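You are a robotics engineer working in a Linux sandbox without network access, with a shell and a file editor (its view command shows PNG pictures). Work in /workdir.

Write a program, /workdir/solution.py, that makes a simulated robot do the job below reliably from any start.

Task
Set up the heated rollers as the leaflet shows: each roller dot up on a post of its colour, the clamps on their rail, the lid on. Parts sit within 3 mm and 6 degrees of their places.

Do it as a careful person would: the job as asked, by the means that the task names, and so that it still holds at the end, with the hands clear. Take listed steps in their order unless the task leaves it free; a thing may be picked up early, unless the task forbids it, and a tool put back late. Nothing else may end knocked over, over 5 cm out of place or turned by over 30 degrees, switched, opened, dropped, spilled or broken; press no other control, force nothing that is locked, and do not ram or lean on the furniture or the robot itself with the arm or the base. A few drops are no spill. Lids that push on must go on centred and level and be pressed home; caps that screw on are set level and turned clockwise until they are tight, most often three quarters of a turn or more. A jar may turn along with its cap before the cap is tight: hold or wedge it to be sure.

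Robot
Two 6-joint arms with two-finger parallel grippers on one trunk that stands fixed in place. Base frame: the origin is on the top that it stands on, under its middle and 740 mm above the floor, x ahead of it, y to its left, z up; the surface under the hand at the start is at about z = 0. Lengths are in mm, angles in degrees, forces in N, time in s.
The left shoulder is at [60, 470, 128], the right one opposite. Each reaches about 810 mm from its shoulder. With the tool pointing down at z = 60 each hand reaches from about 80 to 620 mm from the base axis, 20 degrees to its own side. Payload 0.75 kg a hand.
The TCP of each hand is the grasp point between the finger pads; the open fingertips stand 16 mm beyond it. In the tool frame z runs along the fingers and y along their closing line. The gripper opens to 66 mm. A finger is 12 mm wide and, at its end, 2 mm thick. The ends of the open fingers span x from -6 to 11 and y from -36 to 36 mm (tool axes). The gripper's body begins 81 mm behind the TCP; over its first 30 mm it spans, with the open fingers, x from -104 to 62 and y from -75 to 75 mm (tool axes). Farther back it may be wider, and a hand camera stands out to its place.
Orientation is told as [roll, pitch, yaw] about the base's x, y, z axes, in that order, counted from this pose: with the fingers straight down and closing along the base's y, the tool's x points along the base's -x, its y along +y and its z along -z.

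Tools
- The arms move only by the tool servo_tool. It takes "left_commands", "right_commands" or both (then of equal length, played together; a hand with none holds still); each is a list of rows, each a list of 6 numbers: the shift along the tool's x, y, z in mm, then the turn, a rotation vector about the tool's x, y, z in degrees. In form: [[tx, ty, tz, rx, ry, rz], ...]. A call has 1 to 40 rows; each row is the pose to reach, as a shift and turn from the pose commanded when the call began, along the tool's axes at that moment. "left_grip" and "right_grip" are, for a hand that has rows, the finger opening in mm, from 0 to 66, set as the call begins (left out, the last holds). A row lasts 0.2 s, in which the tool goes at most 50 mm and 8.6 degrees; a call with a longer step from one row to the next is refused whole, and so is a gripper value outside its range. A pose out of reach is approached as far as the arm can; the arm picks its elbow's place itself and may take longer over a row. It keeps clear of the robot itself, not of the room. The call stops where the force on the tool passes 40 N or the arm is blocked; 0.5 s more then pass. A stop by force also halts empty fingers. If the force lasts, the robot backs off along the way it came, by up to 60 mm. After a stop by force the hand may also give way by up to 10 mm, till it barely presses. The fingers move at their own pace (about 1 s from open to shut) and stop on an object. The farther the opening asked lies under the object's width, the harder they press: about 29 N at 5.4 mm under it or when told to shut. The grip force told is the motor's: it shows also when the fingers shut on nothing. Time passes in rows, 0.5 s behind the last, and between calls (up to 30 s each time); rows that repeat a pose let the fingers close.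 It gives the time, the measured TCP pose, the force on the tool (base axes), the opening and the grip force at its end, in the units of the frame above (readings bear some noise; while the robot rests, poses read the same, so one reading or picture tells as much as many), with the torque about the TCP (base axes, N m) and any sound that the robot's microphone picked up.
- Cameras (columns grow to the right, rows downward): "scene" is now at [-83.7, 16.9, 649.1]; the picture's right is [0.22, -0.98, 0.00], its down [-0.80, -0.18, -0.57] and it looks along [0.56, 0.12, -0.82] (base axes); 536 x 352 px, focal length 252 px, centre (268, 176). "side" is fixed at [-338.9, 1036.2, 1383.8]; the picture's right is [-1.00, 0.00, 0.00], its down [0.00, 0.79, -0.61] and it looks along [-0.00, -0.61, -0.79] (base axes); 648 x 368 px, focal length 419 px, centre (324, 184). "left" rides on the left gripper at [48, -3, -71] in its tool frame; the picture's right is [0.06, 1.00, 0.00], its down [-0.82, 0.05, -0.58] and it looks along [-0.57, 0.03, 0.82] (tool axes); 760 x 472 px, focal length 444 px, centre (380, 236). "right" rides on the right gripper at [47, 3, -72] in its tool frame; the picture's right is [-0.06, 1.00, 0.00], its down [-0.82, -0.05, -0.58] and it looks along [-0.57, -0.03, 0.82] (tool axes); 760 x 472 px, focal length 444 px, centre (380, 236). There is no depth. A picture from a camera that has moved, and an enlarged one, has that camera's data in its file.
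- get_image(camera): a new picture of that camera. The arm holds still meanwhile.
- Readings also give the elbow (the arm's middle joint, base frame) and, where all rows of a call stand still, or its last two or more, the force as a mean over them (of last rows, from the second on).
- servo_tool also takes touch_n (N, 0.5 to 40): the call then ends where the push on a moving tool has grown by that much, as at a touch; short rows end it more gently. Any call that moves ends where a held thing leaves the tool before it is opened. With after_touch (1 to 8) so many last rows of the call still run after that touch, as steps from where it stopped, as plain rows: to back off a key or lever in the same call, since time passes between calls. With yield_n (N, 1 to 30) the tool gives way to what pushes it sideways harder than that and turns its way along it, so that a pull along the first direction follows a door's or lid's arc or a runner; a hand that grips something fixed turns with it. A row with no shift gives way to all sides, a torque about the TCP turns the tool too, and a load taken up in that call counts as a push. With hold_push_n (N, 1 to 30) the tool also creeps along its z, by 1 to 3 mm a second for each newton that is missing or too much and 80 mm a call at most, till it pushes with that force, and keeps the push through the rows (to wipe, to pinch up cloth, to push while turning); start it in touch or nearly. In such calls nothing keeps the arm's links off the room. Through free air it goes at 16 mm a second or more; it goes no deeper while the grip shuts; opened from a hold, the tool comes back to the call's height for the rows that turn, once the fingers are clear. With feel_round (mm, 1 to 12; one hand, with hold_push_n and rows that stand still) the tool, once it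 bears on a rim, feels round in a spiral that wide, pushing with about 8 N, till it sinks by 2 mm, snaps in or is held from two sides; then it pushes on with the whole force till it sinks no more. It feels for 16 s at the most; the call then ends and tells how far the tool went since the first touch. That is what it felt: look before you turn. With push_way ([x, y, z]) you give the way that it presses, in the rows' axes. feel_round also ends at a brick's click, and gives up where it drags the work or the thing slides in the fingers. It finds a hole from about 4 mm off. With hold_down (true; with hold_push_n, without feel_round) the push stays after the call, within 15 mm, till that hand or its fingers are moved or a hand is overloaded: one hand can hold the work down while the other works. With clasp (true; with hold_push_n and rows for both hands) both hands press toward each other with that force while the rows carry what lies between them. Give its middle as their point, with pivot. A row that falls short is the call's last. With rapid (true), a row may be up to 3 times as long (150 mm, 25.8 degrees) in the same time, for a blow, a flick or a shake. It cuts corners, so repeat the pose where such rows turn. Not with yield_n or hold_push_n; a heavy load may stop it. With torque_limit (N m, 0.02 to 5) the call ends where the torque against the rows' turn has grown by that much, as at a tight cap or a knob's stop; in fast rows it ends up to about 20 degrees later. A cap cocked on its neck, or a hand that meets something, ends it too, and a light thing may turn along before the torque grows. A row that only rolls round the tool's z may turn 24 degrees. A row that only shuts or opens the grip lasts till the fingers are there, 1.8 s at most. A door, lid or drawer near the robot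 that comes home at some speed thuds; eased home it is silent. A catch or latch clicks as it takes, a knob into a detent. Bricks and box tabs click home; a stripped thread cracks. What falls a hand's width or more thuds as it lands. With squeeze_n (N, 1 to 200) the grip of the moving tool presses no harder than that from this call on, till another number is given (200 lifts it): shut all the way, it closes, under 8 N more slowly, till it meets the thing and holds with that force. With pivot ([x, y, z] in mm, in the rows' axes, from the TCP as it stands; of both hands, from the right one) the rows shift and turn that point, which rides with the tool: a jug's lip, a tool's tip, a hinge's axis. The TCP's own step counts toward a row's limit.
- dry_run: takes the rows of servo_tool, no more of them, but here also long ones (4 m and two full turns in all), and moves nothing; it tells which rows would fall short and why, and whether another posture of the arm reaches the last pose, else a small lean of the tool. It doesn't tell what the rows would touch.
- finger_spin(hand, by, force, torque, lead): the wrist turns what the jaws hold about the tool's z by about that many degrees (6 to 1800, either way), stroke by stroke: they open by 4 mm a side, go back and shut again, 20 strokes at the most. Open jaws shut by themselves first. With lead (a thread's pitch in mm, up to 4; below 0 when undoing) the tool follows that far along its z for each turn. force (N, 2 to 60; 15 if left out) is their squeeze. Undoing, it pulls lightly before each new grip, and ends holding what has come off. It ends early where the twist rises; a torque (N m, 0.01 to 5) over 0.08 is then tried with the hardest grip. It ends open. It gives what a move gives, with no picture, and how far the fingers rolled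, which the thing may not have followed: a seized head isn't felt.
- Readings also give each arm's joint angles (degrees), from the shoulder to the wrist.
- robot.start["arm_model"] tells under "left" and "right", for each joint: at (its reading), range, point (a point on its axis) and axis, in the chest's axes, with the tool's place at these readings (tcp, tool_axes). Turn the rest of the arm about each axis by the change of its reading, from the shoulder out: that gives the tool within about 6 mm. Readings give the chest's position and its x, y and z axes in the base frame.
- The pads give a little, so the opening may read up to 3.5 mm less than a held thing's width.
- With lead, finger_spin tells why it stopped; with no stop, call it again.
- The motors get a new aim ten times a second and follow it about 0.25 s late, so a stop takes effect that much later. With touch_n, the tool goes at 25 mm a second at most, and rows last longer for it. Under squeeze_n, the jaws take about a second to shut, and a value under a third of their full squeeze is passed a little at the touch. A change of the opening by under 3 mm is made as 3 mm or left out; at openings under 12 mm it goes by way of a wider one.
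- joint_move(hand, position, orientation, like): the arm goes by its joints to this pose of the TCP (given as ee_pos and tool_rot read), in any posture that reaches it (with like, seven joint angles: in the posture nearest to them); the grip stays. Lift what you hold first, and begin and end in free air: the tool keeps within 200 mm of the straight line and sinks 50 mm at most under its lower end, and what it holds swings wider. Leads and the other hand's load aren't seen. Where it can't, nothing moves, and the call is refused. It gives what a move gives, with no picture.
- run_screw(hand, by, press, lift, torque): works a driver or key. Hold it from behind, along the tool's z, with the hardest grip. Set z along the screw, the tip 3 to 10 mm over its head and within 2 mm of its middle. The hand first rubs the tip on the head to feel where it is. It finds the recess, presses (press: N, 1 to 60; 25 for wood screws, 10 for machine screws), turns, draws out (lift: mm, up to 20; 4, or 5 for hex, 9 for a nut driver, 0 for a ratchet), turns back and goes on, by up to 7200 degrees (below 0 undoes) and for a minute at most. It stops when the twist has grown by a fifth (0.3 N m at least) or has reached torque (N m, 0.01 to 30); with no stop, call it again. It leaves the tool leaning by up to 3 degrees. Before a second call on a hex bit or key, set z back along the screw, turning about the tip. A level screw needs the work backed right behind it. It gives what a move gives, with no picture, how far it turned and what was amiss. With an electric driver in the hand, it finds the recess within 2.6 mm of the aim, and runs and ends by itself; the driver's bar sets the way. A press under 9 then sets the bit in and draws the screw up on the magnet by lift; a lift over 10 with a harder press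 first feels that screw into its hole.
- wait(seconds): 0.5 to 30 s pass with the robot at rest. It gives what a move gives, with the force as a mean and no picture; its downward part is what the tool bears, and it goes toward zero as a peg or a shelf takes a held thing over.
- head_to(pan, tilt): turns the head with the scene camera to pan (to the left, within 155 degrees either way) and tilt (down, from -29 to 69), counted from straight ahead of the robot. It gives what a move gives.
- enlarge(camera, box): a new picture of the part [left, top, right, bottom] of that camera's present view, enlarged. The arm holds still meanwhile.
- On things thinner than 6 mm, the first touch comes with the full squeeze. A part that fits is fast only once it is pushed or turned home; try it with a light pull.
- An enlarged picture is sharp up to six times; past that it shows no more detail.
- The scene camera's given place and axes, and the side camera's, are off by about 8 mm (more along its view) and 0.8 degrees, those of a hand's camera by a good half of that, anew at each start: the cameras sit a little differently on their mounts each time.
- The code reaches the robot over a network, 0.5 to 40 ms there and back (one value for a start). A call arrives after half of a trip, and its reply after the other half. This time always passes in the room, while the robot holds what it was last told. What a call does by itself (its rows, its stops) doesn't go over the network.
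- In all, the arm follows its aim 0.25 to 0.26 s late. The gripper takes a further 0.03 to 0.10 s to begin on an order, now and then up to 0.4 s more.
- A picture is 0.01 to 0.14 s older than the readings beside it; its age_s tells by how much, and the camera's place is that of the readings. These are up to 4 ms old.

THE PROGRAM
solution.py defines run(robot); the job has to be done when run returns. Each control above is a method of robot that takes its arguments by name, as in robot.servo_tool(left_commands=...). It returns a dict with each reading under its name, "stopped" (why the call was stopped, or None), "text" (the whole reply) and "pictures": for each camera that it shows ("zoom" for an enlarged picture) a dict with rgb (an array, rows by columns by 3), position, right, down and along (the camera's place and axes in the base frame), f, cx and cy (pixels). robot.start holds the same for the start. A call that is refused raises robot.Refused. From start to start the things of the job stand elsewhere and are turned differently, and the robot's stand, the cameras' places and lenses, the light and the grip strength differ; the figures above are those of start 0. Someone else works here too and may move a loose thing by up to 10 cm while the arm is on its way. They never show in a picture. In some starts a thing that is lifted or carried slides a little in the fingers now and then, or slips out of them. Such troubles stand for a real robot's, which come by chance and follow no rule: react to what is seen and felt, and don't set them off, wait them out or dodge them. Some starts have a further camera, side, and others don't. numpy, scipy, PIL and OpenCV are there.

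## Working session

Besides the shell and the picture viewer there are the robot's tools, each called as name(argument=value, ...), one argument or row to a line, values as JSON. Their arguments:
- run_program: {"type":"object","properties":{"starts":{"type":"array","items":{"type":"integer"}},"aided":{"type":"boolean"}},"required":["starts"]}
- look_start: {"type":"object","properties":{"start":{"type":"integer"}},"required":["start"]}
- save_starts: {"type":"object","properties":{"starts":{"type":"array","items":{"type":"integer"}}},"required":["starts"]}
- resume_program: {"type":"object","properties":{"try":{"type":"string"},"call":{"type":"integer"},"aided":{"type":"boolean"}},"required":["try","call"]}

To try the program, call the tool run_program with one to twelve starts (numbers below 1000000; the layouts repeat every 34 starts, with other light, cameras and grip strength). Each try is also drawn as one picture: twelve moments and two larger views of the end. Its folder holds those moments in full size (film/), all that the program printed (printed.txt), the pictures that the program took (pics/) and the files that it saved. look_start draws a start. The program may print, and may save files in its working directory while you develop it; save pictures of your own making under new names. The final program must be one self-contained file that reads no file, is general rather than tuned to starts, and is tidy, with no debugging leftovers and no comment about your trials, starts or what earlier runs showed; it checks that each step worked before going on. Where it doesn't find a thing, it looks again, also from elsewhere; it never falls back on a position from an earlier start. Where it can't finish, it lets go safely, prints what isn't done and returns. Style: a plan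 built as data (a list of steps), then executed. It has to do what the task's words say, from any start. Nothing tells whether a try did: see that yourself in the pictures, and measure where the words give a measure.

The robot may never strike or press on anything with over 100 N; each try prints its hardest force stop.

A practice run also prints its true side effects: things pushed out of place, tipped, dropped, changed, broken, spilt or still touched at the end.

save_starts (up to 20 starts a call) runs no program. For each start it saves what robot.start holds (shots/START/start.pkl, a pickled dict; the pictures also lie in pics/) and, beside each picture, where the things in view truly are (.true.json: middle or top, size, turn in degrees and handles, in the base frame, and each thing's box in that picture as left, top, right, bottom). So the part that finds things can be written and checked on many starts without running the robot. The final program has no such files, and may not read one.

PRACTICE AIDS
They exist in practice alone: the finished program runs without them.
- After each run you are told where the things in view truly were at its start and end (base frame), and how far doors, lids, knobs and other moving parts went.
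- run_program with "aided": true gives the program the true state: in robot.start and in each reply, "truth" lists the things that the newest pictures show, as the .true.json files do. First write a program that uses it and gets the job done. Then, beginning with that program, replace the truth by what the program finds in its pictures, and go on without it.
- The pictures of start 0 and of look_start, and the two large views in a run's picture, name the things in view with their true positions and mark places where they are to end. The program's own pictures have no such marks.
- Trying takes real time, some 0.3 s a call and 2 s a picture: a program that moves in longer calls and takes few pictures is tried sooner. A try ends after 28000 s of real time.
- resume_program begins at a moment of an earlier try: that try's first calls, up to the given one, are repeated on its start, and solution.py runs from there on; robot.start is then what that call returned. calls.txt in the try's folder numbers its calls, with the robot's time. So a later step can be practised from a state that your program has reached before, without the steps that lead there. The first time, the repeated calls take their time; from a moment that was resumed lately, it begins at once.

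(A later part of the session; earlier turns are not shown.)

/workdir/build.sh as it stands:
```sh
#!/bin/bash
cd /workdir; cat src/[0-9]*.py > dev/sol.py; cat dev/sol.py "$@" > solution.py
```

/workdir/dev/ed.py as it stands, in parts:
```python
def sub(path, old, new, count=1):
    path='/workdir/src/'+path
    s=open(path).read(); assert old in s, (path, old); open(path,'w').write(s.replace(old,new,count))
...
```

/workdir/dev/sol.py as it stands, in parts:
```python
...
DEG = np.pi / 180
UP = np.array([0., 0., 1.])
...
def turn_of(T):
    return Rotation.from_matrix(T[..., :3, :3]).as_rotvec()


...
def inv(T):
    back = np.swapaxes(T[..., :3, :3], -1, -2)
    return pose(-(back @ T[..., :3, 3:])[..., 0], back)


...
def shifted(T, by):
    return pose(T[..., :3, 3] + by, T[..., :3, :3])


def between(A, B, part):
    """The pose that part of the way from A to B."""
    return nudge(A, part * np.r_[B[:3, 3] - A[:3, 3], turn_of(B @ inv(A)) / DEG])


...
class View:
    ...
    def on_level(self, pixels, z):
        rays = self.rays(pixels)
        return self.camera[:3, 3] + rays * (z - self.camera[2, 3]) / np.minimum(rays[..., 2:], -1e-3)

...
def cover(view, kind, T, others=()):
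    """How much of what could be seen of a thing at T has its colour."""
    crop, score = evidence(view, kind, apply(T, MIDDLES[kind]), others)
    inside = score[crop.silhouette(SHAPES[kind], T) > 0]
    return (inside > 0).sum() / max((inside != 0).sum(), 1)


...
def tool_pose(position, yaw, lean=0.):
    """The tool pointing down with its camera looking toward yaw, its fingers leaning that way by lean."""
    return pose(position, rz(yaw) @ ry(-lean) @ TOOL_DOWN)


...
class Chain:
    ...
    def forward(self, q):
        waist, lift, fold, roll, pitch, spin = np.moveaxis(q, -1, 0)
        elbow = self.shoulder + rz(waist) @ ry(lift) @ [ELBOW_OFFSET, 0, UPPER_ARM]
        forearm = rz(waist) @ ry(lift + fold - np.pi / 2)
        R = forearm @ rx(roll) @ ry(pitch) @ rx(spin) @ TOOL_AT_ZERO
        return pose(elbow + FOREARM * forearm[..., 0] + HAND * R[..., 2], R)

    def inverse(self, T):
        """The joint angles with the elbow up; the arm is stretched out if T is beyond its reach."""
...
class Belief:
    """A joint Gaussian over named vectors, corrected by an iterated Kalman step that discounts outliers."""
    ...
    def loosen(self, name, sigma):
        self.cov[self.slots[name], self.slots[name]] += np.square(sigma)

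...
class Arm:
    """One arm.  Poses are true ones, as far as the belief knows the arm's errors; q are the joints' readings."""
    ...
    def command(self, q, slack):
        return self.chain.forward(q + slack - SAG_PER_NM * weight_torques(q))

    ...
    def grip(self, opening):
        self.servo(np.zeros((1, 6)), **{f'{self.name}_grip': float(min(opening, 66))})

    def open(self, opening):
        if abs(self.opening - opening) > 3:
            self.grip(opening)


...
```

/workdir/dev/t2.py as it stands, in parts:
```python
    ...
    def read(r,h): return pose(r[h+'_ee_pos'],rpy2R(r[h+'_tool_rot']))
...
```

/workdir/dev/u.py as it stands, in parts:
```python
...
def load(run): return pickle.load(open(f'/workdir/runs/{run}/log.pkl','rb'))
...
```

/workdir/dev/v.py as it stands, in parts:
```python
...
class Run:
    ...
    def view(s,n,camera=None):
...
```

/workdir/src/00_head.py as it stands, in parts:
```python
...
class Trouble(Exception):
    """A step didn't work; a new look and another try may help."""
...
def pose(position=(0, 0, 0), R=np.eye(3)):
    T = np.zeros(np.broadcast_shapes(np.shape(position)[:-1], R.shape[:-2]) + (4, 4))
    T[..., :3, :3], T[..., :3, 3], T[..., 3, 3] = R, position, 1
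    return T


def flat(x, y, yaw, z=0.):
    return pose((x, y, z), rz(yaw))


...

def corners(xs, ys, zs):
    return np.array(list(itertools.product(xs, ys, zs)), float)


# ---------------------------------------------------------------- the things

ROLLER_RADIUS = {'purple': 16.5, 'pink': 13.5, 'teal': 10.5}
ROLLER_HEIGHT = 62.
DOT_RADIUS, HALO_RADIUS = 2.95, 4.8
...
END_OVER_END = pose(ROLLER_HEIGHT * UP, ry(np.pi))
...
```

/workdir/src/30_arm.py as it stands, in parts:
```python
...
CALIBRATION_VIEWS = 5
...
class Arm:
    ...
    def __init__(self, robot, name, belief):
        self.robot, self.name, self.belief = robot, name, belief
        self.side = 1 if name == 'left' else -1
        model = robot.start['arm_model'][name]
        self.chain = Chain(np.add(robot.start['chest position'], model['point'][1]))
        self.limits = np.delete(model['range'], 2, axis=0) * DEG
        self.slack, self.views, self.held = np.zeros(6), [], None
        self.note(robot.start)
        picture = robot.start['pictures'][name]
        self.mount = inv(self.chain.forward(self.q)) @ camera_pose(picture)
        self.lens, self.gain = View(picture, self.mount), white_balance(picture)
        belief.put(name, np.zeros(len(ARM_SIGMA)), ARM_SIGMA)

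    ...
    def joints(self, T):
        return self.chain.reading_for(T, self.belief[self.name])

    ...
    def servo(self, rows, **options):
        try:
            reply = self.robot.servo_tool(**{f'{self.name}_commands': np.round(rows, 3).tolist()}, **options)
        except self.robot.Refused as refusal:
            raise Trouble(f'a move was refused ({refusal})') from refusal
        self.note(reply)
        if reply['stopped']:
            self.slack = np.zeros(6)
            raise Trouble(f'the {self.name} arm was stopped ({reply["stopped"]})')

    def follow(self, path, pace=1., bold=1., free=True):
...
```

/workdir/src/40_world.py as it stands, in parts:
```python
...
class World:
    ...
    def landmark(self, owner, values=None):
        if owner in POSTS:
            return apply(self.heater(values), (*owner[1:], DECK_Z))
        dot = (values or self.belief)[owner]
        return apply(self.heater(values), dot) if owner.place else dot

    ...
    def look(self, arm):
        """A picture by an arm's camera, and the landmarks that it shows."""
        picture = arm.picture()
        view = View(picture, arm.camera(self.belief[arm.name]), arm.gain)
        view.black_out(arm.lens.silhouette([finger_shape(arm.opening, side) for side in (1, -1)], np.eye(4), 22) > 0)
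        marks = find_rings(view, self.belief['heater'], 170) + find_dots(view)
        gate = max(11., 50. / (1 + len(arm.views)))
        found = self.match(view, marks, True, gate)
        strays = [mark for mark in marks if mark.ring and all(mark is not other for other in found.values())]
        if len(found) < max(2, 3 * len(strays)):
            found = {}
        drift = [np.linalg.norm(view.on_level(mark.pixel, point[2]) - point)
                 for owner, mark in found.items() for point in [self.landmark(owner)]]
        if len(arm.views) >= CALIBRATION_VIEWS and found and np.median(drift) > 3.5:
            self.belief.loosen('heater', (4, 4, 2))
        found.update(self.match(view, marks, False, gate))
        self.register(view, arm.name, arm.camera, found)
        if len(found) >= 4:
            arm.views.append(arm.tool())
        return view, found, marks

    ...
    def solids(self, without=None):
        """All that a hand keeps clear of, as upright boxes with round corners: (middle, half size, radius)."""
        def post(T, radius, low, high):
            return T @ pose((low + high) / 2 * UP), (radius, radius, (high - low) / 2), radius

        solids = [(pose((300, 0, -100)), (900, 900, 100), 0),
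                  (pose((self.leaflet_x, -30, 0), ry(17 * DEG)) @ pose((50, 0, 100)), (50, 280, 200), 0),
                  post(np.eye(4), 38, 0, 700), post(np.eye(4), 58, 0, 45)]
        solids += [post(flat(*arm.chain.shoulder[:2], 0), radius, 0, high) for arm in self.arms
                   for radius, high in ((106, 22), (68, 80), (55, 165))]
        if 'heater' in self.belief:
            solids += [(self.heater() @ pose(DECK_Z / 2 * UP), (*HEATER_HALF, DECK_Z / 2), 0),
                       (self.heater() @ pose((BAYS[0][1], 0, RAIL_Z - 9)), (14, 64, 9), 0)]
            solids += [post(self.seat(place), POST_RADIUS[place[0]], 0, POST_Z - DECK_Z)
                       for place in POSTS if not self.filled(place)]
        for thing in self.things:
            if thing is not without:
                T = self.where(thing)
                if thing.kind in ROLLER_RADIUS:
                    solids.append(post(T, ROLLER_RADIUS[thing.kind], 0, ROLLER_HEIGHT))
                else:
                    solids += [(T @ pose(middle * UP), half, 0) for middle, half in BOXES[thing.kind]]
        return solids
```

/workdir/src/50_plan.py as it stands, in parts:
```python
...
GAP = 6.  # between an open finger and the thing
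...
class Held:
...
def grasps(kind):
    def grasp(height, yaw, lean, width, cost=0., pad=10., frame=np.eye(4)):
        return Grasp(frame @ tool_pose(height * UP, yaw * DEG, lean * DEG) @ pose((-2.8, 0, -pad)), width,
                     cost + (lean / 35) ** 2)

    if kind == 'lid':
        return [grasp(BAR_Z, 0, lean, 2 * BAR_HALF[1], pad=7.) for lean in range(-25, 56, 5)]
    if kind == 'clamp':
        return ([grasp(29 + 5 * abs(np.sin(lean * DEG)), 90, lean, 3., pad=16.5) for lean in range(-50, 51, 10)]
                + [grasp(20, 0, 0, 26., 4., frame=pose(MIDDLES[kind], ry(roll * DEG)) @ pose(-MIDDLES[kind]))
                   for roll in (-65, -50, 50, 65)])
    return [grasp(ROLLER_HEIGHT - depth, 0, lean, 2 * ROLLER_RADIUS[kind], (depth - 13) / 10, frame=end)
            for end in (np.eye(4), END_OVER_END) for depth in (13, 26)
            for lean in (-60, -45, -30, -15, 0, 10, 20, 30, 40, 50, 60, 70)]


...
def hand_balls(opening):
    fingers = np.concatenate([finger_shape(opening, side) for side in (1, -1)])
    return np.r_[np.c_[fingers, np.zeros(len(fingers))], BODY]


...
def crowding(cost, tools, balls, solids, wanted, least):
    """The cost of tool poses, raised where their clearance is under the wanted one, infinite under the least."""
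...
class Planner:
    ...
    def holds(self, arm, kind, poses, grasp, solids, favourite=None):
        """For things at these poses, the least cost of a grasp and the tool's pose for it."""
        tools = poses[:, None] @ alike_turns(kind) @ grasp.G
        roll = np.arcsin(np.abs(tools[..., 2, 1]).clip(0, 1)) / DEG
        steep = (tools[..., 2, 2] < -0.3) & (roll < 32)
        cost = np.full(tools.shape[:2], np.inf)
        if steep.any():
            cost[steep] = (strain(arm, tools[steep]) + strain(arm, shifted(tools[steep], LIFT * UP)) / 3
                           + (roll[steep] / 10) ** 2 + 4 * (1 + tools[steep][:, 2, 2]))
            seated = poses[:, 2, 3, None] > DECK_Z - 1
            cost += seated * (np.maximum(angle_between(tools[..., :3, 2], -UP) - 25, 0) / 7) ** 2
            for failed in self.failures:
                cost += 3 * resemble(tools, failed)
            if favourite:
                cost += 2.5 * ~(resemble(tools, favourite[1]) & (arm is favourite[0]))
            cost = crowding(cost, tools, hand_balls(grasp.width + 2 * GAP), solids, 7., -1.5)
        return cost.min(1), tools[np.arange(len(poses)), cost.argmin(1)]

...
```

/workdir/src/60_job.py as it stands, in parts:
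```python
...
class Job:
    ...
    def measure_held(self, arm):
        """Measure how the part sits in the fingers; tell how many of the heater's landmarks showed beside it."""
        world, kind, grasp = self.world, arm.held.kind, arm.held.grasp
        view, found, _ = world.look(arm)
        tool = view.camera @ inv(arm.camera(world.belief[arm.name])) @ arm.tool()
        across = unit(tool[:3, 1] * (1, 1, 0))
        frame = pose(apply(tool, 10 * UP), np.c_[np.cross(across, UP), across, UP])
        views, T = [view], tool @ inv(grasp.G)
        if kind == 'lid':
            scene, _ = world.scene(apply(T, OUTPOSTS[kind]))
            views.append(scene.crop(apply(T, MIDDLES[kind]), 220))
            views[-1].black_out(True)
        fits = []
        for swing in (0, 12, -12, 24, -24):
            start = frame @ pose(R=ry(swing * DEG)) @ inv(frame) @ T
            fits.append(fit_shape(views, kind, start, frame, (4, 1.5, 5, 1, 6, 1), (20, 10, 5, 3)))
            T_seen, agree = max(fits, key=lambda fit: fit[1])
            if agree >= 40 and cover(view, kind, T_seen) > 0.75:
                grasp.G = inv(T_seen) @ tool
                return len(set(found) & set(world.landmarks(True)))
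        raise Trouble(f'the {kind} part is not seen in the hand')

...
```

run_program(
  starts=[4],
)

```text
start 4: the program ran to its end; ended at 8 s after 195 calls; force stops 0; side effects: none; picture: runs/013_start4/film.png
truly, at the start (base frame, mm): roller heater middle [294.0, 134.0, 47.0], turned 19.0 degrees; large purple hair roller middle [281.0, -185.0, 35.0], turned 90.0 degrees; large purple hair roller middle [397.0, -235.0, 35.0], turned 90.0 degrees; large purple hair roller middle [339.0, -285.0, 35.0], turned 90.0 degrees; large purple hair roller middle [455.0, -335.0, 35.0], turned 90.0 degrees; medium pink hair roller middle [455.0, -185.0, 35.0], turned 90.0 degrees; medium pink hair roller middle [339.0, -235.0, 35.0], turned 90.0 degrees; medium pink hair roller middle [397.0, -285.0, 35.0], turned 90.0 degrees; medium pink hair roller middle [198.0, -205.0, 31.0], turned 25.0 degrees; small teal hair roller middle [339.0, -185.0, 35.0], turned 90.0 degrees; small teal hair roller middle [455.0, -235.0, 35.0], turned 90.0 degrees; small teal hair roller middle [133.0, -371.0, 31.0], turned 152.0 degrees; small teal hair roller middle [397.0, -335.0, 35.0], turned 90.0 degrees; small teal hair roller middle [397.0, -185.0, 35.0], turned 90.0 degrees; yellow roller clamp middle [238.0, -283.0, 21.0], turned 19.0 degrees; yellow roller clamp middle [339.0, -383.0, 23.0], turned -15.0 degrees
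truly, at the end (base frame, mm): roller heater middle [294.0, 134.0, 47.0], turned 19.0 degrees; large purple hair roller middle [281.0, -185.0, 35.0], turned 90.0 degrees; large purple hair roller middle [397.0, -235.0, 35.0], turned 90.0 degrees; large purple hair roller middle [339.0, -285.0, 35.0], turned 90.0 degrees; large purple hair roller middle [455.0, -335.0, 35.0], turned 90.0 degrees; medium pink hair roller middle [455.0, -185.0, 35.0], turned 90.0 degrees; medium pink hair roller middle [339.0, -235.0, 35.0], turned 90.0 degrees; medium pink hair roller middle [397.0, -285.0, 35.0], turned 90.0 degrees; medium pink hair roller middle [198.0, -205.0, 31.0], turned 25.0 degrees; small teal hair roller middle [339.0, -185.0, 35.0], turned 90.0 degrees; small teal hair roller middle [455.0, -235.0, 35.0], turned 90.0 degrees; small teal hair roller middle [133.0, -371.0, 31.0], turned 152.0 degrees; small teal hair roller middle [397.0, -335.0, 35.0], turned 90.0 degrees; small teal hair roller middle [397.0, -185.0, 35.0], turned 90.0 degrees; yellow roller clamp middle [238.0, -283.0, 21.0], turned 19.0 degrees; yellow roller clamp middle [339.0, -383.0, 23.0], turned -15.0 degrees
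("right hand would fall short: row 25, 26, 27, 28, 29, 30, 31 (row 25: the arm would meet the robot's body; short by 5.0 mm and 0.0 degrees; no clear posture reaches the last pose from here)", {'stopped': None, 'right hand would fall short': "row 25, 26, 27, 28, 29, 30, 31 (row 25: the arm would meet the robot's body; short by 5.0 mm and 0.0 degrees; no clear posture reaches the last pose from here)"})
```

```bash
cd /workdir/dev && python - <<'E'
import pickle,re,numpy as np
out=pickle.load(open('../runs/013_start4/probe.pkl','rb'))
tab={}; why={}
for z,yaw,lean,t,r in out:
    m=re.search(r'\(row (\d+): ([^;]*);',t)
    if not m: tab[z,yaw,lean]='  ok'; why[t[:60]]=1; continue
    k=int(m.group(1)); w=m.group(2); why[w]=why.get(w,0)+1
    tab[z,yaw,lean]='%3d%s'%(290-(k-8)*10,'b' if 'body' in w else '?') if k>8 else '  - '
print(why)
for z in (25,55,110,170):
    print('z',z,' lean -45..45')
    for yaw in range(0,360,45): print('%4d'%yaw,' '.join(tab.get((z,yaw,l),'    ') for l in (-45,-30,-15,0,15,30,45)))
E
```

```text
{"the arm would meet the robot's body": 139, 'joint 6 at its end (1 is at the shoulder)': 28, 'every row is in reach': 1}
z 25  lean -45..45
   0 120b 120b 120b 140b 180b 200b     
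  45 130b 130b 140b 160b 170b 190b 220b
  90 160b 160b 150b 150b 150b 170b 180b
 135   -    -    -    -    -    -    - 
 180                                   
 225 220b 190b 170b 150b 140b 130b 130b
 270 170b 170b 150b 150b 150b 160b 160b
 315 130b 140b 150b 160b 170b 200b 220b
z 55  lean -45..45
   0 130b 130b 120b 130b 130b 150b     
  45 130b 130b 130b 140b 150b 170b 180b
  90 140b 140b 150b 150b 150b 150b 150b
 135   -    -    -    -    -    -    - 
 180                                   
 225 180b 170b 160b 140b 130b 130b 130b
 270 150b 150b 150b 150b 140b 140b 140b
 315 130b 130b 140b 150b 160b 170b 180b
z 110  lean -45..45
   0  80b  80b  70b  70b  70b 100b 130b
  45  80b  80b  80b  80b  90b 120b 140b
  90  90b  90b  80b  80b  80b  80b  80b
 135   -    -    -    -    -    -    - 
 180                                   
 225 140b 120b  90b  80b  80b  80b  80b
 270  80b  80b  80b  80b  80b  90b  90b
 315  90b  90b  80b  80b  90b 120b 140b
z 170  lean -45..45
   0   ok   ok   ok   ok   ok   ok 110b
  45   ok   ok   ok   ok   ok  80b 100b
  90  70b  60b   ok   ok   ok  60b  70b
 135   -    -    -    -    -    -    - 
 180                                   
 225 100b  80b   ok   ok   ok   ok   ok
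 270  70b  60b   ok   ok   ok  60b  70b
 315   ok   ok   ok   ok   ok  80b 100b
```

```bash
cd /workdir && cat > dev/probe.py <<'E'

import pickle,re
def run(robot):
    b=Belief(); arm=Arm(robot,'right',b)
    S=arm.chain.shoulder; out=[]
    start=arm.command(arm.q,arm.slack)
    def probe(az,z,yaw,lean,op):
        az=az*DEG; rad=np.array([np.cos(az),np.sin(az),0])
        far=tool_pose(S*(1,1,0)+rad*260+z*UP,az+yaw*DEG,lean*DEG)
        near=shifted(far,-rad*200)
        q=arm.chain.inverse(far)
        if (q<arm.limits[:,0]).any() or (q>arm.limits[:,1]).any(): return
        path=arm.chain.forward(arm.q+np.linspace(0,1,9)[1:,None]*(q-arm.q))
        poses=np.r_[path,[between(far,near,p) for p in np.linspace(0,1,21)[1:]]]
        rows=inv(start)@poses
        rows=np.c_[rows[:,:3,3],turn_of(rows)/DEG]
        try: t=robot.dry_run(right_commands=np.round(rows,3).tolist())['text']
        except robot.Refused as e: t='REFUSED '+str(e)
        m=re.search(r'\(row (\d+): ([^;]*); short by ([\d.]+)',t)
        r=260-(int(m.group(1))-8)*10+float(m.group(3)) if m and int(m.group(1))>8 and 'body' in m.group(2) else np.nan
        out.append((round(az/DEG),z,yaw,lean,op,r))
    arm.grip(33)
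    for az in (0,10,20,30,40,50,60,70,80,90,100):
        for lean in (-60,-45,-15,0): probe(az,58,0,lean,33)
    for z in (10,20,30,40,50,60,70,80,90,95,100,105,110,120,140):
        for lean in (-75,-60,-45,-30,-15,0,15): probe(54,z,0,lean,33)
    for yaw in (-90,-60,-45,-30,-15,15,30,45,60,90):
        for lean in (-60,-45,-15,0): probe(54,58,yaw,lean,33)
    for op in (66,25,5):
        arm.grip(op)
        for yaw in (0,45,90):
            for lean in (-45,-15,0): probe(54,58,yaw,lean,op)
    pickle.dump(out,open('probe.pkl','wb'))
E
./build.sh dev/probe.py
```

```text
(no output)
```

run_program(
  starts=[4],
)

```text
start 4: the program ran to its end; ended at 12 s after 216 calls; force stops 0; side effects: none; picture: runs/014_start4/film.png
truly, at the start (base frame, mm): roller heater middle [294.0, 134.0, 47.0], turned 19.0 degrees; large purple hair roller middle [281.0, -185.0, 35.0], turned 90.0 degrees; large purple hair roller middle [397.0, -235.0, 35.0], turned 90.0 degrees; large purple hair roller middle [339.0, -285.0, 35.0], turned 90.0 degrees; large purple hair roller middle [455.0, -335.0, 35.0], turned 90.0 degrees; medium pink hair roller middle [455.0, -185.0, 35.0], turned 90.0 degrees; medium pink hair roller middle [339.0, -235.0, 35.0], turned 90.0 degrees; medium pink hair roller middle [397.0, -285.0, 35.0], turned 90.0 degrees; medium pink hair roller middle [198.0, -205.0, 31.0], turned 25.0 degrees; small teal hair roller middle [339.0, -185.0, 35.0], turned 90.0 degrees; small teal hair roller middle [455.0, -235.0, 35.0], turned 90.0 degrees; small teal hair roller middle [133.0, -371.0, 31.0], turned 152.0 degrees; small teal hair roller middle [397.0, -335.0, 35.0], turned 90.0 degrees; small teal hair roller middle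 [397.0, -185.0, 35.0], turned 90.0 degrees; yellow roller clamp middle [238.0, -283.0, 21.0], turned 19.0 degrees; yellow roller clamp middle [339.0, -383.0, 23.0], turned -15.0 degrees
truly, at the end (base frame, mm): roller heater middle [294.0, 134.0, 47.0], turned 19.0 degrees; large purple hair roller middle [281.0, -185.0, 35.0], turned 90.0 degrees; large purple hair roller middle [397.0, -235.0, 35.0], turned 90.0 degrees; large purple hair roller middle [339.0, -285.0, 35.0], turned 90.0 degrees; large purple hair roller middle [455.0, -335.0, 35.0], turned 90.0 degrees; medium pink hair roller middle [455.0, -185.0, 35.0], turned 90.0 degrees; medium pink hair roller middle [339.0, -235.0, 35.0], turned 90.0 degrees; medium pink hair roller middle [397.0, -285.0, 35.0], turned 90.0 degrees; medium pink hair roller middle [198.0, -205.0, 31.0], turned 25.0 degrees; small teal hair roller middle [339.0, -185.0, 35.0], turned 90.0 degrees; small teal hair roller middle [455.0, -235.0, 35.0], turned 90.0 degrees; small teal hair roller middle [133.0, -371.0, 31.0], turned 152.0 degrees; small teal hair roller middle [397.0, -335.0, 35.0], turned 90.0 degrees; small teal hair roller middle [397.0, -185.0, 35.0], turned 90.0 degrees; yellow roller clamp middle [238.0, -283.0, 21.0], turned 19.0 degrees; yellow roller clamp middle [339.0, -383.0, 23.0], turned -15.0 degrees
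```

```bash
cd /workdir/dev && python - <<'E'
import pickle,itertools
out=pickle.load(open('../runs/014_start4/probe.pkl','rb'))
for k,g in itertools.groupby(out,lambda o:(o[0],o[1],o[2],o[4])): print('az%d z%d yaw%d op%d:'%k,' '.join('%d:%.0f'%(o[3],o[5]) for o in g))
E
```

```text
az0 z58 yaw0 op33: -60:131 -45:130 -15:125 0:129
az10 z58 yaw0 op33: -60:133 -45:133 -15:128 0:130
az20 z58 yaw0 op33: -60:136 -45:135 -15:130 0:133
az30 z58 yaw0 op33: -60:136 -45:135 -15:130 0:133
az40 z58 yaw0 op33: -60:136 -45:135 -15:130 0:133
az50 z58 yaw0 op33: -60:136 -45:135 -15:130 0:133
az60 z58 yaw0 op33: -60:134 -45:134 -15:127 0:130
az70 z58 yaw0 op33: -60:128 -45:128 -15:123 0:127
az80 z58 yaw0 op33: -60:127 -45:126 -15:121 0:126
az90 z58 yaw0 op33: -60:131 -45:131 -15:126 0:129
az100 z58 yaw0 op33: -60:nan -45:132 -15:127 0:131
az54 z10 yaw0 op33: -75:96 -60:108 -45:114 -30:121 -15:129 0:169 15:197
az54 z20 yaw0 op33: -75:118 -60:119 -45:122 -30:123 -15:129 0:143 15:194
az54 z30 yaw0 op33: -75:135 -60:130 -45:128 -30:126 -15:129 0:144 15:160
az54 z40 yaw0 op33: -75:135 -60:135 -45:135 -30:131 -15:129 0:139 15:155
az54 z50 yaw0 op33: -75:135 -60:135 -45:135 -30:133 -15:129 0:134 15:147
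az54 z60 yaw0 op33: -75:135 -60:135 -45:135 -30:132 -15:129 0:132 15:139
az54 z70 yaw0 op33: -75:135 -60:135 -45:135 -30:133 -15:129 0:130 15:134
az54 z80 yaw0 op33: -75:134 -60:135 -45:135 -30:133 -15:129 0:128 15:129
az54 z90 yaw0 op33: -75:130 -60:130 -45:132 -30:132 -15:129 0:126 15:125
az54 z95 yaw0 op33: -75:106 -60:127 -45:127 -30:128 -15:129 0:125 15:122
az54 z100 yaw0 op33: -75:84 -60:102 -45:102 -30:120 -15:119 0:124 15:121
az54 z105 yaw0 op33: -60:84 -45:85 -30:95 -15:94 0:100 15:96
az54 z110 yaw0 op33: -60:81 -45:84 -30:83 -15:82 0:78 15:76
az54 z120 yaw0 op33: -60:75 -45:76 -30:78 -15:78 0:75 15:71
az54 z140 yaw0 op33: -60:nan -45:nan -30:nan -15:nan 0:nan 15:nan
az54 z58 yaw-90 op33: -60:165 -45:155 -15:154 0:151
az54 z58 yaw-60 op33: -60:140 -45:144 -15:149 0:154
az54 z58 yaw-45 op33: -60:142 -45:141 -15:147 0:152
az54 z58 yaw-30 op33: -60:142 -45:141 -15:141 0:148
az54 z58 yaw-15 op33: -60:140 -45:139 -15:134 0:140
az54 z58 yaw15 op33: -60:134 -45:134 -15:128 0:130
az54 z58 yaw30 op33: -60:139 -45:138 -15:134 0:138
az54 z58 yaw45 op33: -60:142 -45:142 -15:140 0:147
az54 z58 yaw60 op33: -60:142 -45:142 -15:147 0:153
az54 z58 yaw90 op33: -60:162 -45:148 -15:151 0:153
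az54 z58 yaw0 op66: -45:132 -15:128 0:129
az54 z58 yaw45 op66: -45:149 -15:144 0:152
az54 z58 yaw90 op66: -45:165 -15:168 0:169
az54 z58 yaw0 op25: -45:135 -15:129 0:132
az54 z58 yaw45 op25: -45:139 -15:139 0:146
az54 z58 yaw90 op25: -45:144 -15:146 0:149
az54 z58 yaw0 op5: -45:134 -15:129 0:133
az54 z58 yaw45 op5: -45:134 -15:135 0:142
az54 z58 yaw90 op5: -45:135 -15:138 0:139
```

```bash
cd /workdir/dev && python - <<'E'
from ed import *
sub('30_arm.py',"""        if reply['stopped']:
            self.slack = np.zeros(6)
            raise Trouble(f'the {self.name} arm was stopped ({reply["stopped"]})')
""","""        if reply['stopped'] or 'out of reach' in reply['text']:
            self.slack = np.zeros(6)
            raise Trouble(f'the {self.name} arm was stopped ({reply["stopped"] or "out of reach"})')
""")
sub('30_arm.py',"""        self.slack, self.views, self.held""","""        self.keep_out = [column(flat(*self.chain.shoulder[:2], 0), 119, 0, 87)]  # the robot bars its hand from here
        self.slack, self.views, self.held""")
sub('00_head.py',"""def corners(xs, ys, zs):
    return np.array(list(itertools.product(xs, ys, zs)), float)
""","""def corners(xs, ys, zs):
    return np.array(list(itertools.product(xs, ys, zs)), float)


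def column(T, radius, low, high):
    \"\"\"A cylinder along the z of T as a solid, which is a box with round corners: (middle, half size, radius).\"\"\"
    return T @ pose((low + high) / 2 * UP), (radius, radius, (high - low) / 2), radius
""")
between('40_world.py','''        """All that a hand keeps clear of''','''        solids = [(pose((300''','''        """All that a hand keeps clear of."""
''')
s=open('../src/40_world.py').read()
s=s.replace('post(np.eye(4), 38, 0, 700), post(np.eye(4), 58, 0, 45)','column(np.eye(4), 48, 0, 700), column(np.eye(4), 66, 0, 50)').replace('[post(flat','[column(flat').replace('[post(self.seat','[column(self.seat').replace('append(post(T','append(column(T')
s=s.replace('((106, 22), (68, 80), (55, 165))','((108, 85), (66, 165))')
open('../src/40_world.py','w').write(s)
sub('50_plan.py',"""            cost = crowding(cost, tools, hand_balls(grasp.width + 2 * GAP), solids, 7., -1.5)
""","""            balls = hand_balls(grasp.width + 2 * GAP)
            cost = crowding(cost, tools, balls, solids, 7., -1.5)
            near = np.linalg.norm(tools[..., :2, 3] - arm.chain.shoulder[:2], axis=-1) < 240
            cost[near] = crowding(cost[near], arm.chain.forward(arm.joints(tools[near])), balls, arm.keep_out, 5., 0.5)
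""")
sub('50_plan.py',"""    return [grasp(ROLLER_HEIGHT - depth, 0, lean, 2 * ROLLER_RADIUS[kind], (depth - 13) / 10, frame=end)
            for end in (np.eye(4), END_OVER_END) for depth in (13, 26)
            for lean in (-60, -45, -30, -15, 0, 10, 20, 30, 40, 50, 60, 70)]
""","""    width = 2 * ROLLER_RADIUS[kind]
    return ([grasp(ROLLER_HEIGHT - depth, 0, lean, width, (depth - 13) / 10, frame=end)
             for end in (np.eye(4), END_OVER_END) for depth in (13, 26)
             for lean in (-60, -45, -30, -15, 0, 10, 20, 30, 40, 50, 60, 70)]
            + [grasp(ROLLER_HEIGHT - 16, 0, lean, width, pad - 12, pad) for lean in (-60, -45) for pad in (15, 18, 21)])
""")
sub('40_world.py',"""        if len(found) < max(2, 3 * len(strays)):
            found = {}
        drift = [np.linalg.norm(view.on_level(mark.pixel, point[2]) - point)
                 for owner, mark in found.items() for point in [self.landmark(owner)]]
        if len(arm.views) >= CALIBRATION_VIEWS and found and np.median(drift) > 3.5:
            self.belief.loosen('heater', (4, 4, 2))
""","""        drift = np.median([np.linalg.norm(view.on_level(mark.pixel, point[2]) - point)
                           for owner, mark in found.items() for point in [self.landmark(owner)]] or [0])
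        if len(found) < max(1 + (drift > 3.5), 3 * len(strays)):
            found = {}
        elif len(arm.views) >= CALIBRATION_VIEWS and drift > 3.5:
            self.belief.loosen('heater', (4, 4, 2))
""")
sub('60_job.py',"cover(view, kind, T_seen) > 0.75","cover(view, kind, T_seen) > 0.6")
E
cd ..; ./build.sh dev/dbg.py; cat dev/w2.py | head -40
```

```text
from w1 import *
def desc(arm,T):
    return '%s q%s lean%.0f'%(arm.name[0],np.round(arm.joints(T)/DEG).astype(int),angle_between(T[:3,2],-UP))
for n in map(int,sys.argv[1:]):
    w,v=world(n); P=Planner(w); t00=time.time(); out=[]
    for place in PLACES:
        kind=place[0]; line=kind[:2]
        for hop in range(4):
            t0=time.time()
            try:
                th,arm,g,tool=P.choose_pick(place,[t for t in w.things if t.kind==kind and not t.place])
                vp=P.viewpoint(arm,tool,apply(w.where(th),MIDDLES[kind]*2)[None],1,g.width+12)
                w.remove(th); arm.held=Held(kind,g); arm.opening=g.width
                home,t2=P.choose_put(arm,place)
                vp2=P.viewpoint(arm,t2,np.array([w.landmark(o) for o in w.landmarks(True)]),5); 
                s=P.sight(arm,vp2[None],np.array([w.landmark(o) for o in w.landmarks(True)]))[0]
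                arm.held=None
            except Trouble as e: line+=' '+str(e); arm.held=None; break
            T=t2@inv(g.G); w.add(kind,T,place if home else None)
            line+=' %s%.0f>%.0f'%(arm.name[0],angle_between(tool[:3,2],-UP),angle_between(t2[:3,2],-UP))+('(%d,%d)'%tuple(T[:2,3]) if not home else '/%d'%s)
            if home: break
        out.append(line)
    print(n,'%.0fs'%(time.time()-t00),' | '.join(out))
```

```bash
cd /workdir/dev && python w2.py 4 9 13 | cut -c1-700
```

```text
4 41s pu r30>30/5 | pu l40>40/5 | pu r0>0(210,-25) l0>0/5 | pu r0>0(210,-25) l0>0/5 | pi r20>20/6 | pi r30>30/5 | pi l40>40/5 | pi r0>0(210,-25) l0>0/5 | te r10>10/5 | te r20>20/5 | te r30>30/5 | te r30>30/5 | te r30>30(160,-50) l0>0/5 | cl r0>0(135,0) l0>0/5 | cl r0>0(135,0) l0>0/5 | cl r0>0(135,0) l0>0/5 | cl r0>0(135,0) l0>0/5 | li l0>0/0
9 17s pu r0>0/5 | pu r0>0/5 | pu r10>10/5 | pu r20>20/5 | pi r0>0/6 | pi r0>0/7 | pi r20>20/6 | pi r30>30/5 | te r0>0/7 | te r10>10/5 | te r10>10/6 | te r20>20/5 | te r30>30/5 | cl r0>0(135,0) l0>0/5 | cl r0>0(135,0) l0>0/5 | cl r0>0(135,0) l0>0/5 | cl r0>0(135,0) l0>0/5 | li l5>5/0
13 14s pu r10>10/5 | pu r0>0/5 | pu r0>0/5 | pu r0>0/5 | pi r20>20/7 | pi r10>10/5 | pi r0>0/5 | pi r15>15/5 | te r20>20/5 | te r20>20/5 | te r10>10/5 | te r10>10/5 | te r20>20/5 | cl r0>0/5 | cl r0>0/5 | cl r0>0/6 | cl r30>30/2 | li l40>40/0
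```

run_program(
  starts=[3,4,0],
)

```text
start 3: the program ran to its end; ended at 583 s after 328 calls; force stops 0; side effects: none; picture: runs/015_start3/film.png
truly, at the start (base frame, mm): roller heater middle [339.0, -35.0, 47.0], turned -3.0 degrees; large purple hair roller middle [281.0, -185.0, 35.0], turned 90.0 degrees; large purple hair roller middle [397.0, -235.0, 35.0], turned 90.0 degrees; large purple hair roller middle [339.0, -285.0, 35.0], turned 90.0 degrees; large purple hair roller middle [455.0, -335.0, 35.0], turned 90.0 degrees; medium pink hair roller middle [455.0, -185.0, 35.0], turned 90.0 degrees; medium pink hair roller middle [339.0, -235.0, 35.0], turned 90.0 degrees; medium pink hair roller middle [397.0, -285.0, 35.0], turned 90.0 degrees; medium pink hair roller middle [187.0, -281.0, 13.0], turned -3.0 degrees; small teal hair roller middle [339.0, -185.0, 35.0], turned 90.0 degrees; small teal hair roller middle [455.0, -235.0, 35.0], turned 90.0 degrees; small teal hair roller middle [201.0, -361.0, 10.0], turned 53.0 degrees; small teal hair roller middle [397.0, -335.0, 35.0], turned 90.0 degrees; small teal hair roller middle [397.0, -185.0, 35.0], turned 90.0 degrees; yellow roller clamp middle [266.0, -251.0, 23.0], turned -105.0 degrees; yellow roller clamp middle [339.0, -383.0, 23.0], turned -15.0 degrees
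truly, at the end (base frame, mm): roller heater middle [339.0, -35.0, 47.0], turned -3.0 degrees; large purple hair roller middle [235.0, 15.0, 79.0], turned 104.0 degrees; large purple hair roller middle [394.0, 7.0, 79.0], turned 72.0 degrees; large purple hair roller middle [289.0, 12.0, 79.0], turned 103.0 degrees; large purple hair roller middle [341.0, 9.0, 79.0], turned 117.0 degrees; medium pink hair roller middle [339.0, -33.0, 79.0], turned 101.0 degrees; medium pink hair roller middle [286.0, -29.0, 79.0], turned 102.0 degrees; medium pink hair roller middle [233.0, -27.0, 79.0], turned 134.0 degrees; medium pink hair roller middle [392.0, -35.0, 79.0], turned -30.0 degrees; small teal hair roller middle [227.0, -67.0, 79.0], turned 116.0 degrees; small teal hair roller middle [352.0, -74.0, 79.0], turned 131.0 degrees; small teal hair roller middle [201.0, -361.0, 10.0], turned 53.0 degrees; small teal hair roller middle [310.0, -71.0, 79.0], turned 106.0 degrees; small teal hair roller middle [268.0, -69.0, 79.0], turned 86.0 degrees; yellow roller clamp middle [266.0, -251.0, 23.0], turned -105.0 degrees; yellow roller clamp middle [339.0, -383.0, 23.0], turned -15.0 degrees
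a purple roller is not where it was
the views of a teal part disagree
the views of a teal part disagree
the views of a teal part disagree
EXC ick
    raise Trouble(f'the views of a {place[0]} part disagree')
<run_path>.Trouble: the views of a teal part disagree

calls 328 sim 583 real 626

start 4: the program ran to its end; ended at 769 s after 462 calls; force stops 0; side effects: none; picture: runs/015_start4/film.png
truly, at the start (base frame, mm): roller heater middle [294.0, 134.0, 47.0], turned 19.0 degrees; large purple hair roller middle [281.0, -185.0, 35.0], turned 90.0 degrees; large purple hair roller middle [397.0, -235.0, 35.0], turned 90.0 degrees; large purple hair roller middle [339.0, -285.0, 35.0], turned 90.0 degrees; large purple hair roller middle [455.0, -335.0, 35.0], turned 90.0 degrees; medium pink hair roller middle [455.0, -185.0, 35.0], turned 90.0 degrees; medium pink hair roller middle [339.0, -235.0, 35.0], turned 90.0 degrees; medium pink hair roller middle [397.0, -285.0, 35.0], turned 90.0 degrees; medium pink hair roller middle [198.0, -205.0, 31.0], turned 25.0 degrees; small teal hair roller middle [339.0, -185.0, 35.0], turned 90.0 degrees; small teal hair roller middle [455.0, -235.0, 35.0], turned 90.0 degrees; small teal hair roller middle [133.0, -371.0, 31.0], turned 152.0 degrees; small teal hair roller middle [397.0, -335.0, 35.0], turned 90.0 degrees; small teal hair roller middle [397.0, -185.0, 35.0], turned 90.0 degrees; yellow roller clamp middle [238.0, -283.0, 21.0], turned 19.0 degrees; yellow roller clamp middle [339.0, -383.0, 23.0], turned -15.0 degrees
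truly, at the end (base frame, mm): roller heater middle [294.0, 135.0, 47.0], turned 19.0 degrees; large purple hair roller middle [230.0, 159.0, 79.0], turned -52.0 degrees; large purple hair roller middle [279.0, 176.0, 79.0], turned 168.0 degrees; large purple hair roller middle [330.0, 194.0, 79.0], turned -174.0 degrees; large purple hair roller middle [179.0, 141.0, 79.0], turned 169.0 degrees; medium pink hair roller middle [243.0, 119.0, 79.0], turned 167.0 degrees; medium pink hair roller middle [193.0, 101.0, 79.0], turned 122.0 degrees; medium pink hair roller middle [293.0, 137.0, 79.0], turned 136.0 degrees; medium pink hair roller middle [344.0, 153.0, 79.0], turned 30.0 degrees; small teal hair roller middle [241.0, 76.0, 79.0], turned 94.0 degrees; small teal hair roller middle [202.0, 63.0, 79.0], turned 139.0 degrees; small teal hair roller middle [360.0, 117.0, 79.0], turned 155.0 degrees; small teal hair roller middle [281.0, 90.0, 79.0], turned 123.0 degrees; small teal hair roller middle [321.0, 103.0, 79.0], turned 95.0 degrees; yellow roller clamp middle [402.0, 156.0, 67.0], turned 18.0 degrees; yellow roller clamp middle [412.0, 127.0, 67.0], turned 19.0 degrees
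a pink part does not sit in its place
the clamp part is not seen in the hand
the clamp part is not seen in the hand
the clamp part is not seen in the hand
EXC    raise Trouble(f'the {kind} part is not seen in the hand')
<run_path>.Trouble: the clamp part is not seen in the hand

calls 462 sim 769 real 873

start 0: the program ran to its end; ended at 712 s after 414 calls; force stops 0; side effects: none; picture: runs/015_start0/film.png
truly, at the start (base frame, mm): roller heater middle [329.0, 140.0, 47.0], turned 89.0 degrees; large purple hair roller middle [281.0, -185.0, 35.0], turned 90.0 degrees; large purple hair roller middle [397.0, -235.0, 35.0], turned 90.0 degrees; large purple hair roller middle [339.0, -285.0, 35.0], turned 90.0 degrees; large purple hair roller middle [455.0, -335.0, 35.0], turned 90.0 degrees; medium pink hair roller middle [455.0, -185.0, 35.0], turned 90.0 degrees; medium pink hair roller middle [339.0, -235.0, 35.0], turned 90.0 degrees; medium pink hair roller middle [397.0, -285.0, 35.0], turned 90.0 degrees; medium pink hair roller middle [128.0, -263.0, 31.0], turned 52.0 degrees; small teal hair roller middle [339.0, -185.0, 35.0], turned 90.0 degrees; small teal hair roller middle [455.0, -235.0, 35.0], turned 90.0 degrees; small teal hair roller middle [133.0, -325.0, 31.0], turned -175.0 degrees; small teal hair roller middle [397.0, -335.0, 35.0], turned 90.0 degrees; small teal hair roller middle [397.0, -185.0, 35.0], turned 90.0 degrees; yellow roller clamp middle [191.0, -275.0, 19.0], turned -62.0 degrees; yellow roller clamp middle [339.0, -383.0, 23.0], turned -15.0 degrees
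truly, at the end (base frame, mm): roller heater middle [329.0, 140.0, 47.0], turned 89.0 degrees; large purple hair roller middle [284.0, 141.0, 79.0], turned 88.0 degrees; large purple hair roller middle [286.0, 193.0, 79.0], turned 149.0 degrees; large purple hair roller middle [283.0, 34.0, 79.0], turned 135.0 degrees; large purple hair roller middle [283.0, 88.0, 79.0], turned 150.0 degrees; medium pink hair roller middle [327.0, 193.0, 79.0], turned 149.0 degrees; medium pink hair roller middle [325.0, 34.0, 79.0], turned 74.0 degrees; medium pink hair roller middle [327.0, 140.0, 79.0], turned -180.0 degrees; medium pink hair roller middle [326.0, 87.0, 79.0], turned -174.0 degrees; small teal hair roller middle [365.0, 29.0, 79.0], turned 57.0 degrees; small teal hair roller middle [365.0, 71.0, 79.0], turned 137.0 degrees; small teal hair roller middle [368.0, 196.0, 79.0], turned -131.0 degrees; small teal hair roller middle [367.0, 154.0, 79.0], turned -149.0 degrees; small teal hair roller middle [366.0, 112.0, 79.0], turned 149.0 degrees; yellow roller clamp middle [112.0, -226.0, 19.0], turned -55.0 degrees; yellow roller clamp middle [339.0, -383.0, 23.0], turned -15.0 degrees
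the heater is not where it was
the clamp part is not seen in the hand
the clamp part is not seen in the hand
the clamp part is not seen in the hand
EXC    raise Trouble(f'the {kind} part is not seen in the hand')
<run_path>.Trouble: the clamp part is not seen in the hand

calls 414 sim 712 real 810
```

```bash
cd /workdir && grep -n -m1 -B22 "TROUBLE the views" runs/015_start3/trace.txt | cut -c1-150; for s in 4 0; do echo; grep -m1 -B16 "TROUBLE the clamp" runs/015_start$s/trace.txt | cut -c1-150; done;  grep -m1 -B4 "TROUBLE the heater" runs/015_start0/trace.txt | cut -c1-150; grep -m1 -B4 "TROUBLE a pink" runs/015_start4/trace.txt | cut -c1-150
```

```text
310-[262 413s]   fit teal agree 103 d [-7.9 -0.7 -0.9] [0.8 0.6 0. ] at [ 195.4 -357.9    4.6]
311-[262 413s]   fit teal agree 104 d [-5.9 -0.8 -3.4] [ 0.8 -0.8  0. ] at [ 195.5 -357.9    4.8]
312-[262 413s]  PICK ('teal', 56.95, -38.9) r at [ 170.5 -340.3    4.4] lean 44 w 21.0
313-[264 423s]   travel r [ 255.8 -400.5   67.7] lean 44 q [  -1.    7.  127.   21.   86. -155.] miss [-1.1 -0.3 -0.3]
314-[265 423s]   look r marks 1 found 0 heater 0 res 0.0/0.0 jit [0. 0. 0. 0. 0. 0.] H [336.7 -32.8  -3.2]
315-[265 423s]   fit teal agree 66 d [-2.1  1.2 -7. ] [ 0.8 -0.4  0. ] at [ 201.1 -362.1   10.4]
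316-[265 423s]   fit teal agree 193 d [4.8 0.2 3.4] [-0.  0.  0.] at [ 198.2 -360.     9.7]
317-[265 423s]  PICK ('teal', 56.95, -38.9) r at [ 173.1 -342.3    9.3] lean 49 w 21.0
318-[267 433s]   travel r [ 220.8 -376.    64.3] lean 49 q [  2.   6. 133.  25.  84.  24.] miss [ 0.9 -0.2 -1.9]
319-[268 433s]   look r marks 0 found 0 heater 0 res 0.0/0.0 jit [0. 0. 0. 0. 0. 0.] H [336.7 -32.8  -3.2]
320-[268 433s]   fit teal agree 97 d [-3.7 -0.1  0.6] [ 0.8 -6.5  0. ] at [ 196.2 -358.2    8.7]
321-[268 433s]   fit teal agree 106 d [-4.6 -0.3 -3. ] [ 0.1 -1.  -0. ] at [ 195.9 -358.     5.1]
322-[268 433s]  PICK ('teal', 56.95, -38.9) r at [ 170.8 -340.3    5.2] lean 45 w 21.0
323-[270 443s]   travel r [ 281.  -417.9   67.6] lean 45 q [  -4.   11.  121.   19.   89. -156.] miss [-0.3  0.4  0.7]
324-[271 443s]   look r marks 2 found 0 heater 0 res 0.0/0.0 jit [0. 0. 0. 0. 0. 0.] H [336.7 -32.8  -3.2]
325-[271 443s]   fit teal agree 109 d [ -2.8   0.4 -12.8] [ 0.7  0.6 -0. ] at [ 198.5 -360.2    9.7]
326-[271 443s]   fit teal agree 175 d [4.3 0.3 2.4] [-0.2  0.8  0. ] at [ 197.7 -359.6    9.4]
327-[271 443s]  PICK ('teal', 56.95, -38.9) r at [ 172.6 -341.9    9. ] lean 49 w 21.0
328-[273 454s]   travel r [ 220.3 -375.7   64. ] lean 49 q [  2.   6. 133.  25.  85.  24.] miss [ 0.1 -1.1 -0.3]
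329-[274 454s]   look r marks 0 found 0 heater 0 res 0.0/0.0 jit [0. 0. 0. 0. 0. 0.] H [336.7 -32.8  -3.2]
330-[274 454s]   fit teal agree 100 d [-7.1 -1.2 -0.9] [0.8 2.  0. ] at [ 195.4 -357.8    5.3]
331-[274 454s]   fit teal agree 104 d [-4.3 -0.2 -2.7] [ 0.1 -0.4 -0. ] at [ 195.6 -357.9    5. ]
332:[274 454s] TROUBLE the views of a teal part disagree

[436 732s]   look l marks 0 found 0 heater 0 res 0.0/0.0 jit [0. 0. 0. 0. 0. 0.] H [294.8 134.9  19.1]
[436 732s]   fit clamp agree 119 d [-0.6 -1.  -2.7] [ 0.3 -0.8  0.7] at [135.4  -4.   18.3]
[436 732s]   fit clamp agree 118 d [ 0.4 -4.  -0.8] [ 0.3 -0.9  0.6] at [135.4  -4.   18.2]
[436 732s]  PICK ('clamp', 109.0, 15.5) l at [135.7  -3.9  -0.7] lean 1 w 3.0
[437 734s]    glide l z63 miss [1.6 0.5 1.9] rot [-0.   0.1  0.1] F [0.3 0.4 2.1]
[438 735s]    glide l z45 miss [ 0.7 -0.5 -0.1] rot [-0.1 -0.3 -0.1] F [1.  1.6 1. ]
[439 736s]    grip 0 -> 0.0 15.0
[440 738s]    glide l z124 miss [ 0.  -0.   1.1] rot [-0.4 -0.2  0. ] F [ 0.2 -0.6 -2.3]
[440 738s]  PUT ('clamp', 109.0, 15.5) home [393.7 182.4  92.7] lean 0
[441 742s]   travel l [385.5 206.  192.7] lean 0 q [-41.  12.  81.   5.  88.  34.] miss [-1.4  0.5  1. ]
[442 742s]   look l marks 6 found 6 heater 6 res 0.1/0.1 jit [ 0.2 -0.3  0.  -0.1 -0.1  0. ] H [294.7 134.9  19.1]
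[442 742s]   fit clamp agree 0 d [-0.  0. -0.] [ 0. -0.  0.] at [382.9 209.6 168.5]
[442 742s]   fit clamp agree 0 d [-0.  0.  0.] [-0. -0. -0.] at [381.9 212.6 169.5]
[442 742s]   fit clamp agree 0 d [-0.  0.  0.] [ 0.  0. -0.] at [384.  206.5 168.2]
[442 742s]   fit clamp agree 0 d [-0.  0.  0.] [-0. -0.  0.] at [380.9 215.3 171.1]
[442 742s]   fit clamp agree 0 d [-0.  0. -0.] [-0. -0. -0.] at [385.1 203.5 168.6]
[442 742s] TROUBLE the clamp part is not seen in the hand

[384 666s]   look r marks 0 found 0 heater 0 res 0.0/0.0 jit [0. 0. 0. 0. 0. 0.] H [329.1 139.3  89.2]
[384 666s]   fit clamp agree 94 d [ 0.3 -0.6 -1.9] [-1.4 -1.1 -2. ] at [ 193.2 -275.9   19.1]
[384 666s]   fit clamp agree 94 d [-1.5 -0.5 -1.9] [-0.6 -0.8 -1.9] at [ 193.2 -275.9   19.1]
[384 666s]  PICK ('clamp', 109.0, -46.5) r at [ 193.5 -275.4    0.1] lean 9 w 3.0
[385 668s]    glide r z64 miss [1.  0.6 1.3] rot [-0.1 -0.2  0.2] F [0.1 0.2 2.1]
[386 670s]    glide r z46 miss [-0.4 -0.4 -1.2] rot [0.1 0.2 0.2] F [0.3 0.9 1.1]
[387 670s]    grip 0 -> 0.0 22.8
[388 672s]    glide r z124 miss [-0.7 -1.3 -0.8] rot [-0.1  0.2  0.6] F [ 0.2  0.7 -2.2]
[388 672s]  PUT ('clamp', 109.0, -46.5) table [135.    4.8  44.2] lean 10
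[389 677s]   travel r [135.   39.8  94.2] lean 10 q [ 83.  45.  46.  -3. 100.  -7.] miss [-1.2  1.3  2.4]
[390 677s]   look r marks 0 found 0 heater 0 res 0.0/0.0 jit [0. 0. 0. 0. 0. 0.] H [329.1 139.3  89.2]
[390 677s]   fit clamp agree 0 d [ 0. -0. -0.] [ 0. -0.  0.] at [134.2  36.   71.1]
[390 677s]   fit clamp agree 0 d [-0. -0. -0.] [-0. -0.  0.] at [134.2  32.9  72.1]
[390 677s]   fit clamp agree 0 d [ 0. -0. -0.] [ 0. -0.  0.] at [134.2  39.2  70.9]
[390 677s]   fit clamp agree 0 d [-0. -0. -0.] [-0.  0. -0.] at [134.2  30.   73.7]
[390 677s]   fit clamp agree 0 d [ 0. -0. -0.] [-0.  0.  0.] at [134.1  42.5  71.2]
[390 677s] TROUBLE the clamp part is not seen in the hand
[68 105s]  PUT ('purple', 0.0, 43.0) home [288.6 137.2  93.5] lean 30
[69 110s]   travel r [241.1  98.8 143.5] lean 30 q [73. 30. 67. -1. 53. -1.] miss [ 4.2 -0.4  0.7]
[70 110s]   look r marks 1 found 1 heater 1 res 0.0/0.0 jit [-0.1 -0.  -0.1 -0.   0.   0. ] H [332.1 138.5  88.9]
[70 110s]   fit purple agree 150 d [0.1 0.1 0.8] [-0.4 -1.1 -0.2] at [246.1 100.7 130. ]
[70 110s] TROUBLE the heater is not where it was
[213 363s]    glide r z109 miss [-0.4 -0.6 -1.2] rot [ 0.5 -0.2  0. ] F [-3.5 -6.1 13.1]
[214 364s]    grip 39.0 -> 39.1 0.2
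[215 366s]    glide r z150 miss [ 1.2 -0.3 11.4] rot [ 0.9 -0.5 -0.3] F [-0.1  0.3 -1.4]
[216 366s]   look r marks 2 found 2 heater 2 res 0.0/0.0 jit [-0.1 -0.  -0.  -0.   0.   0. ] H [294.8 134.9  19.1]
[216 366s] TROUBLE a pink part does not sit in its place
```

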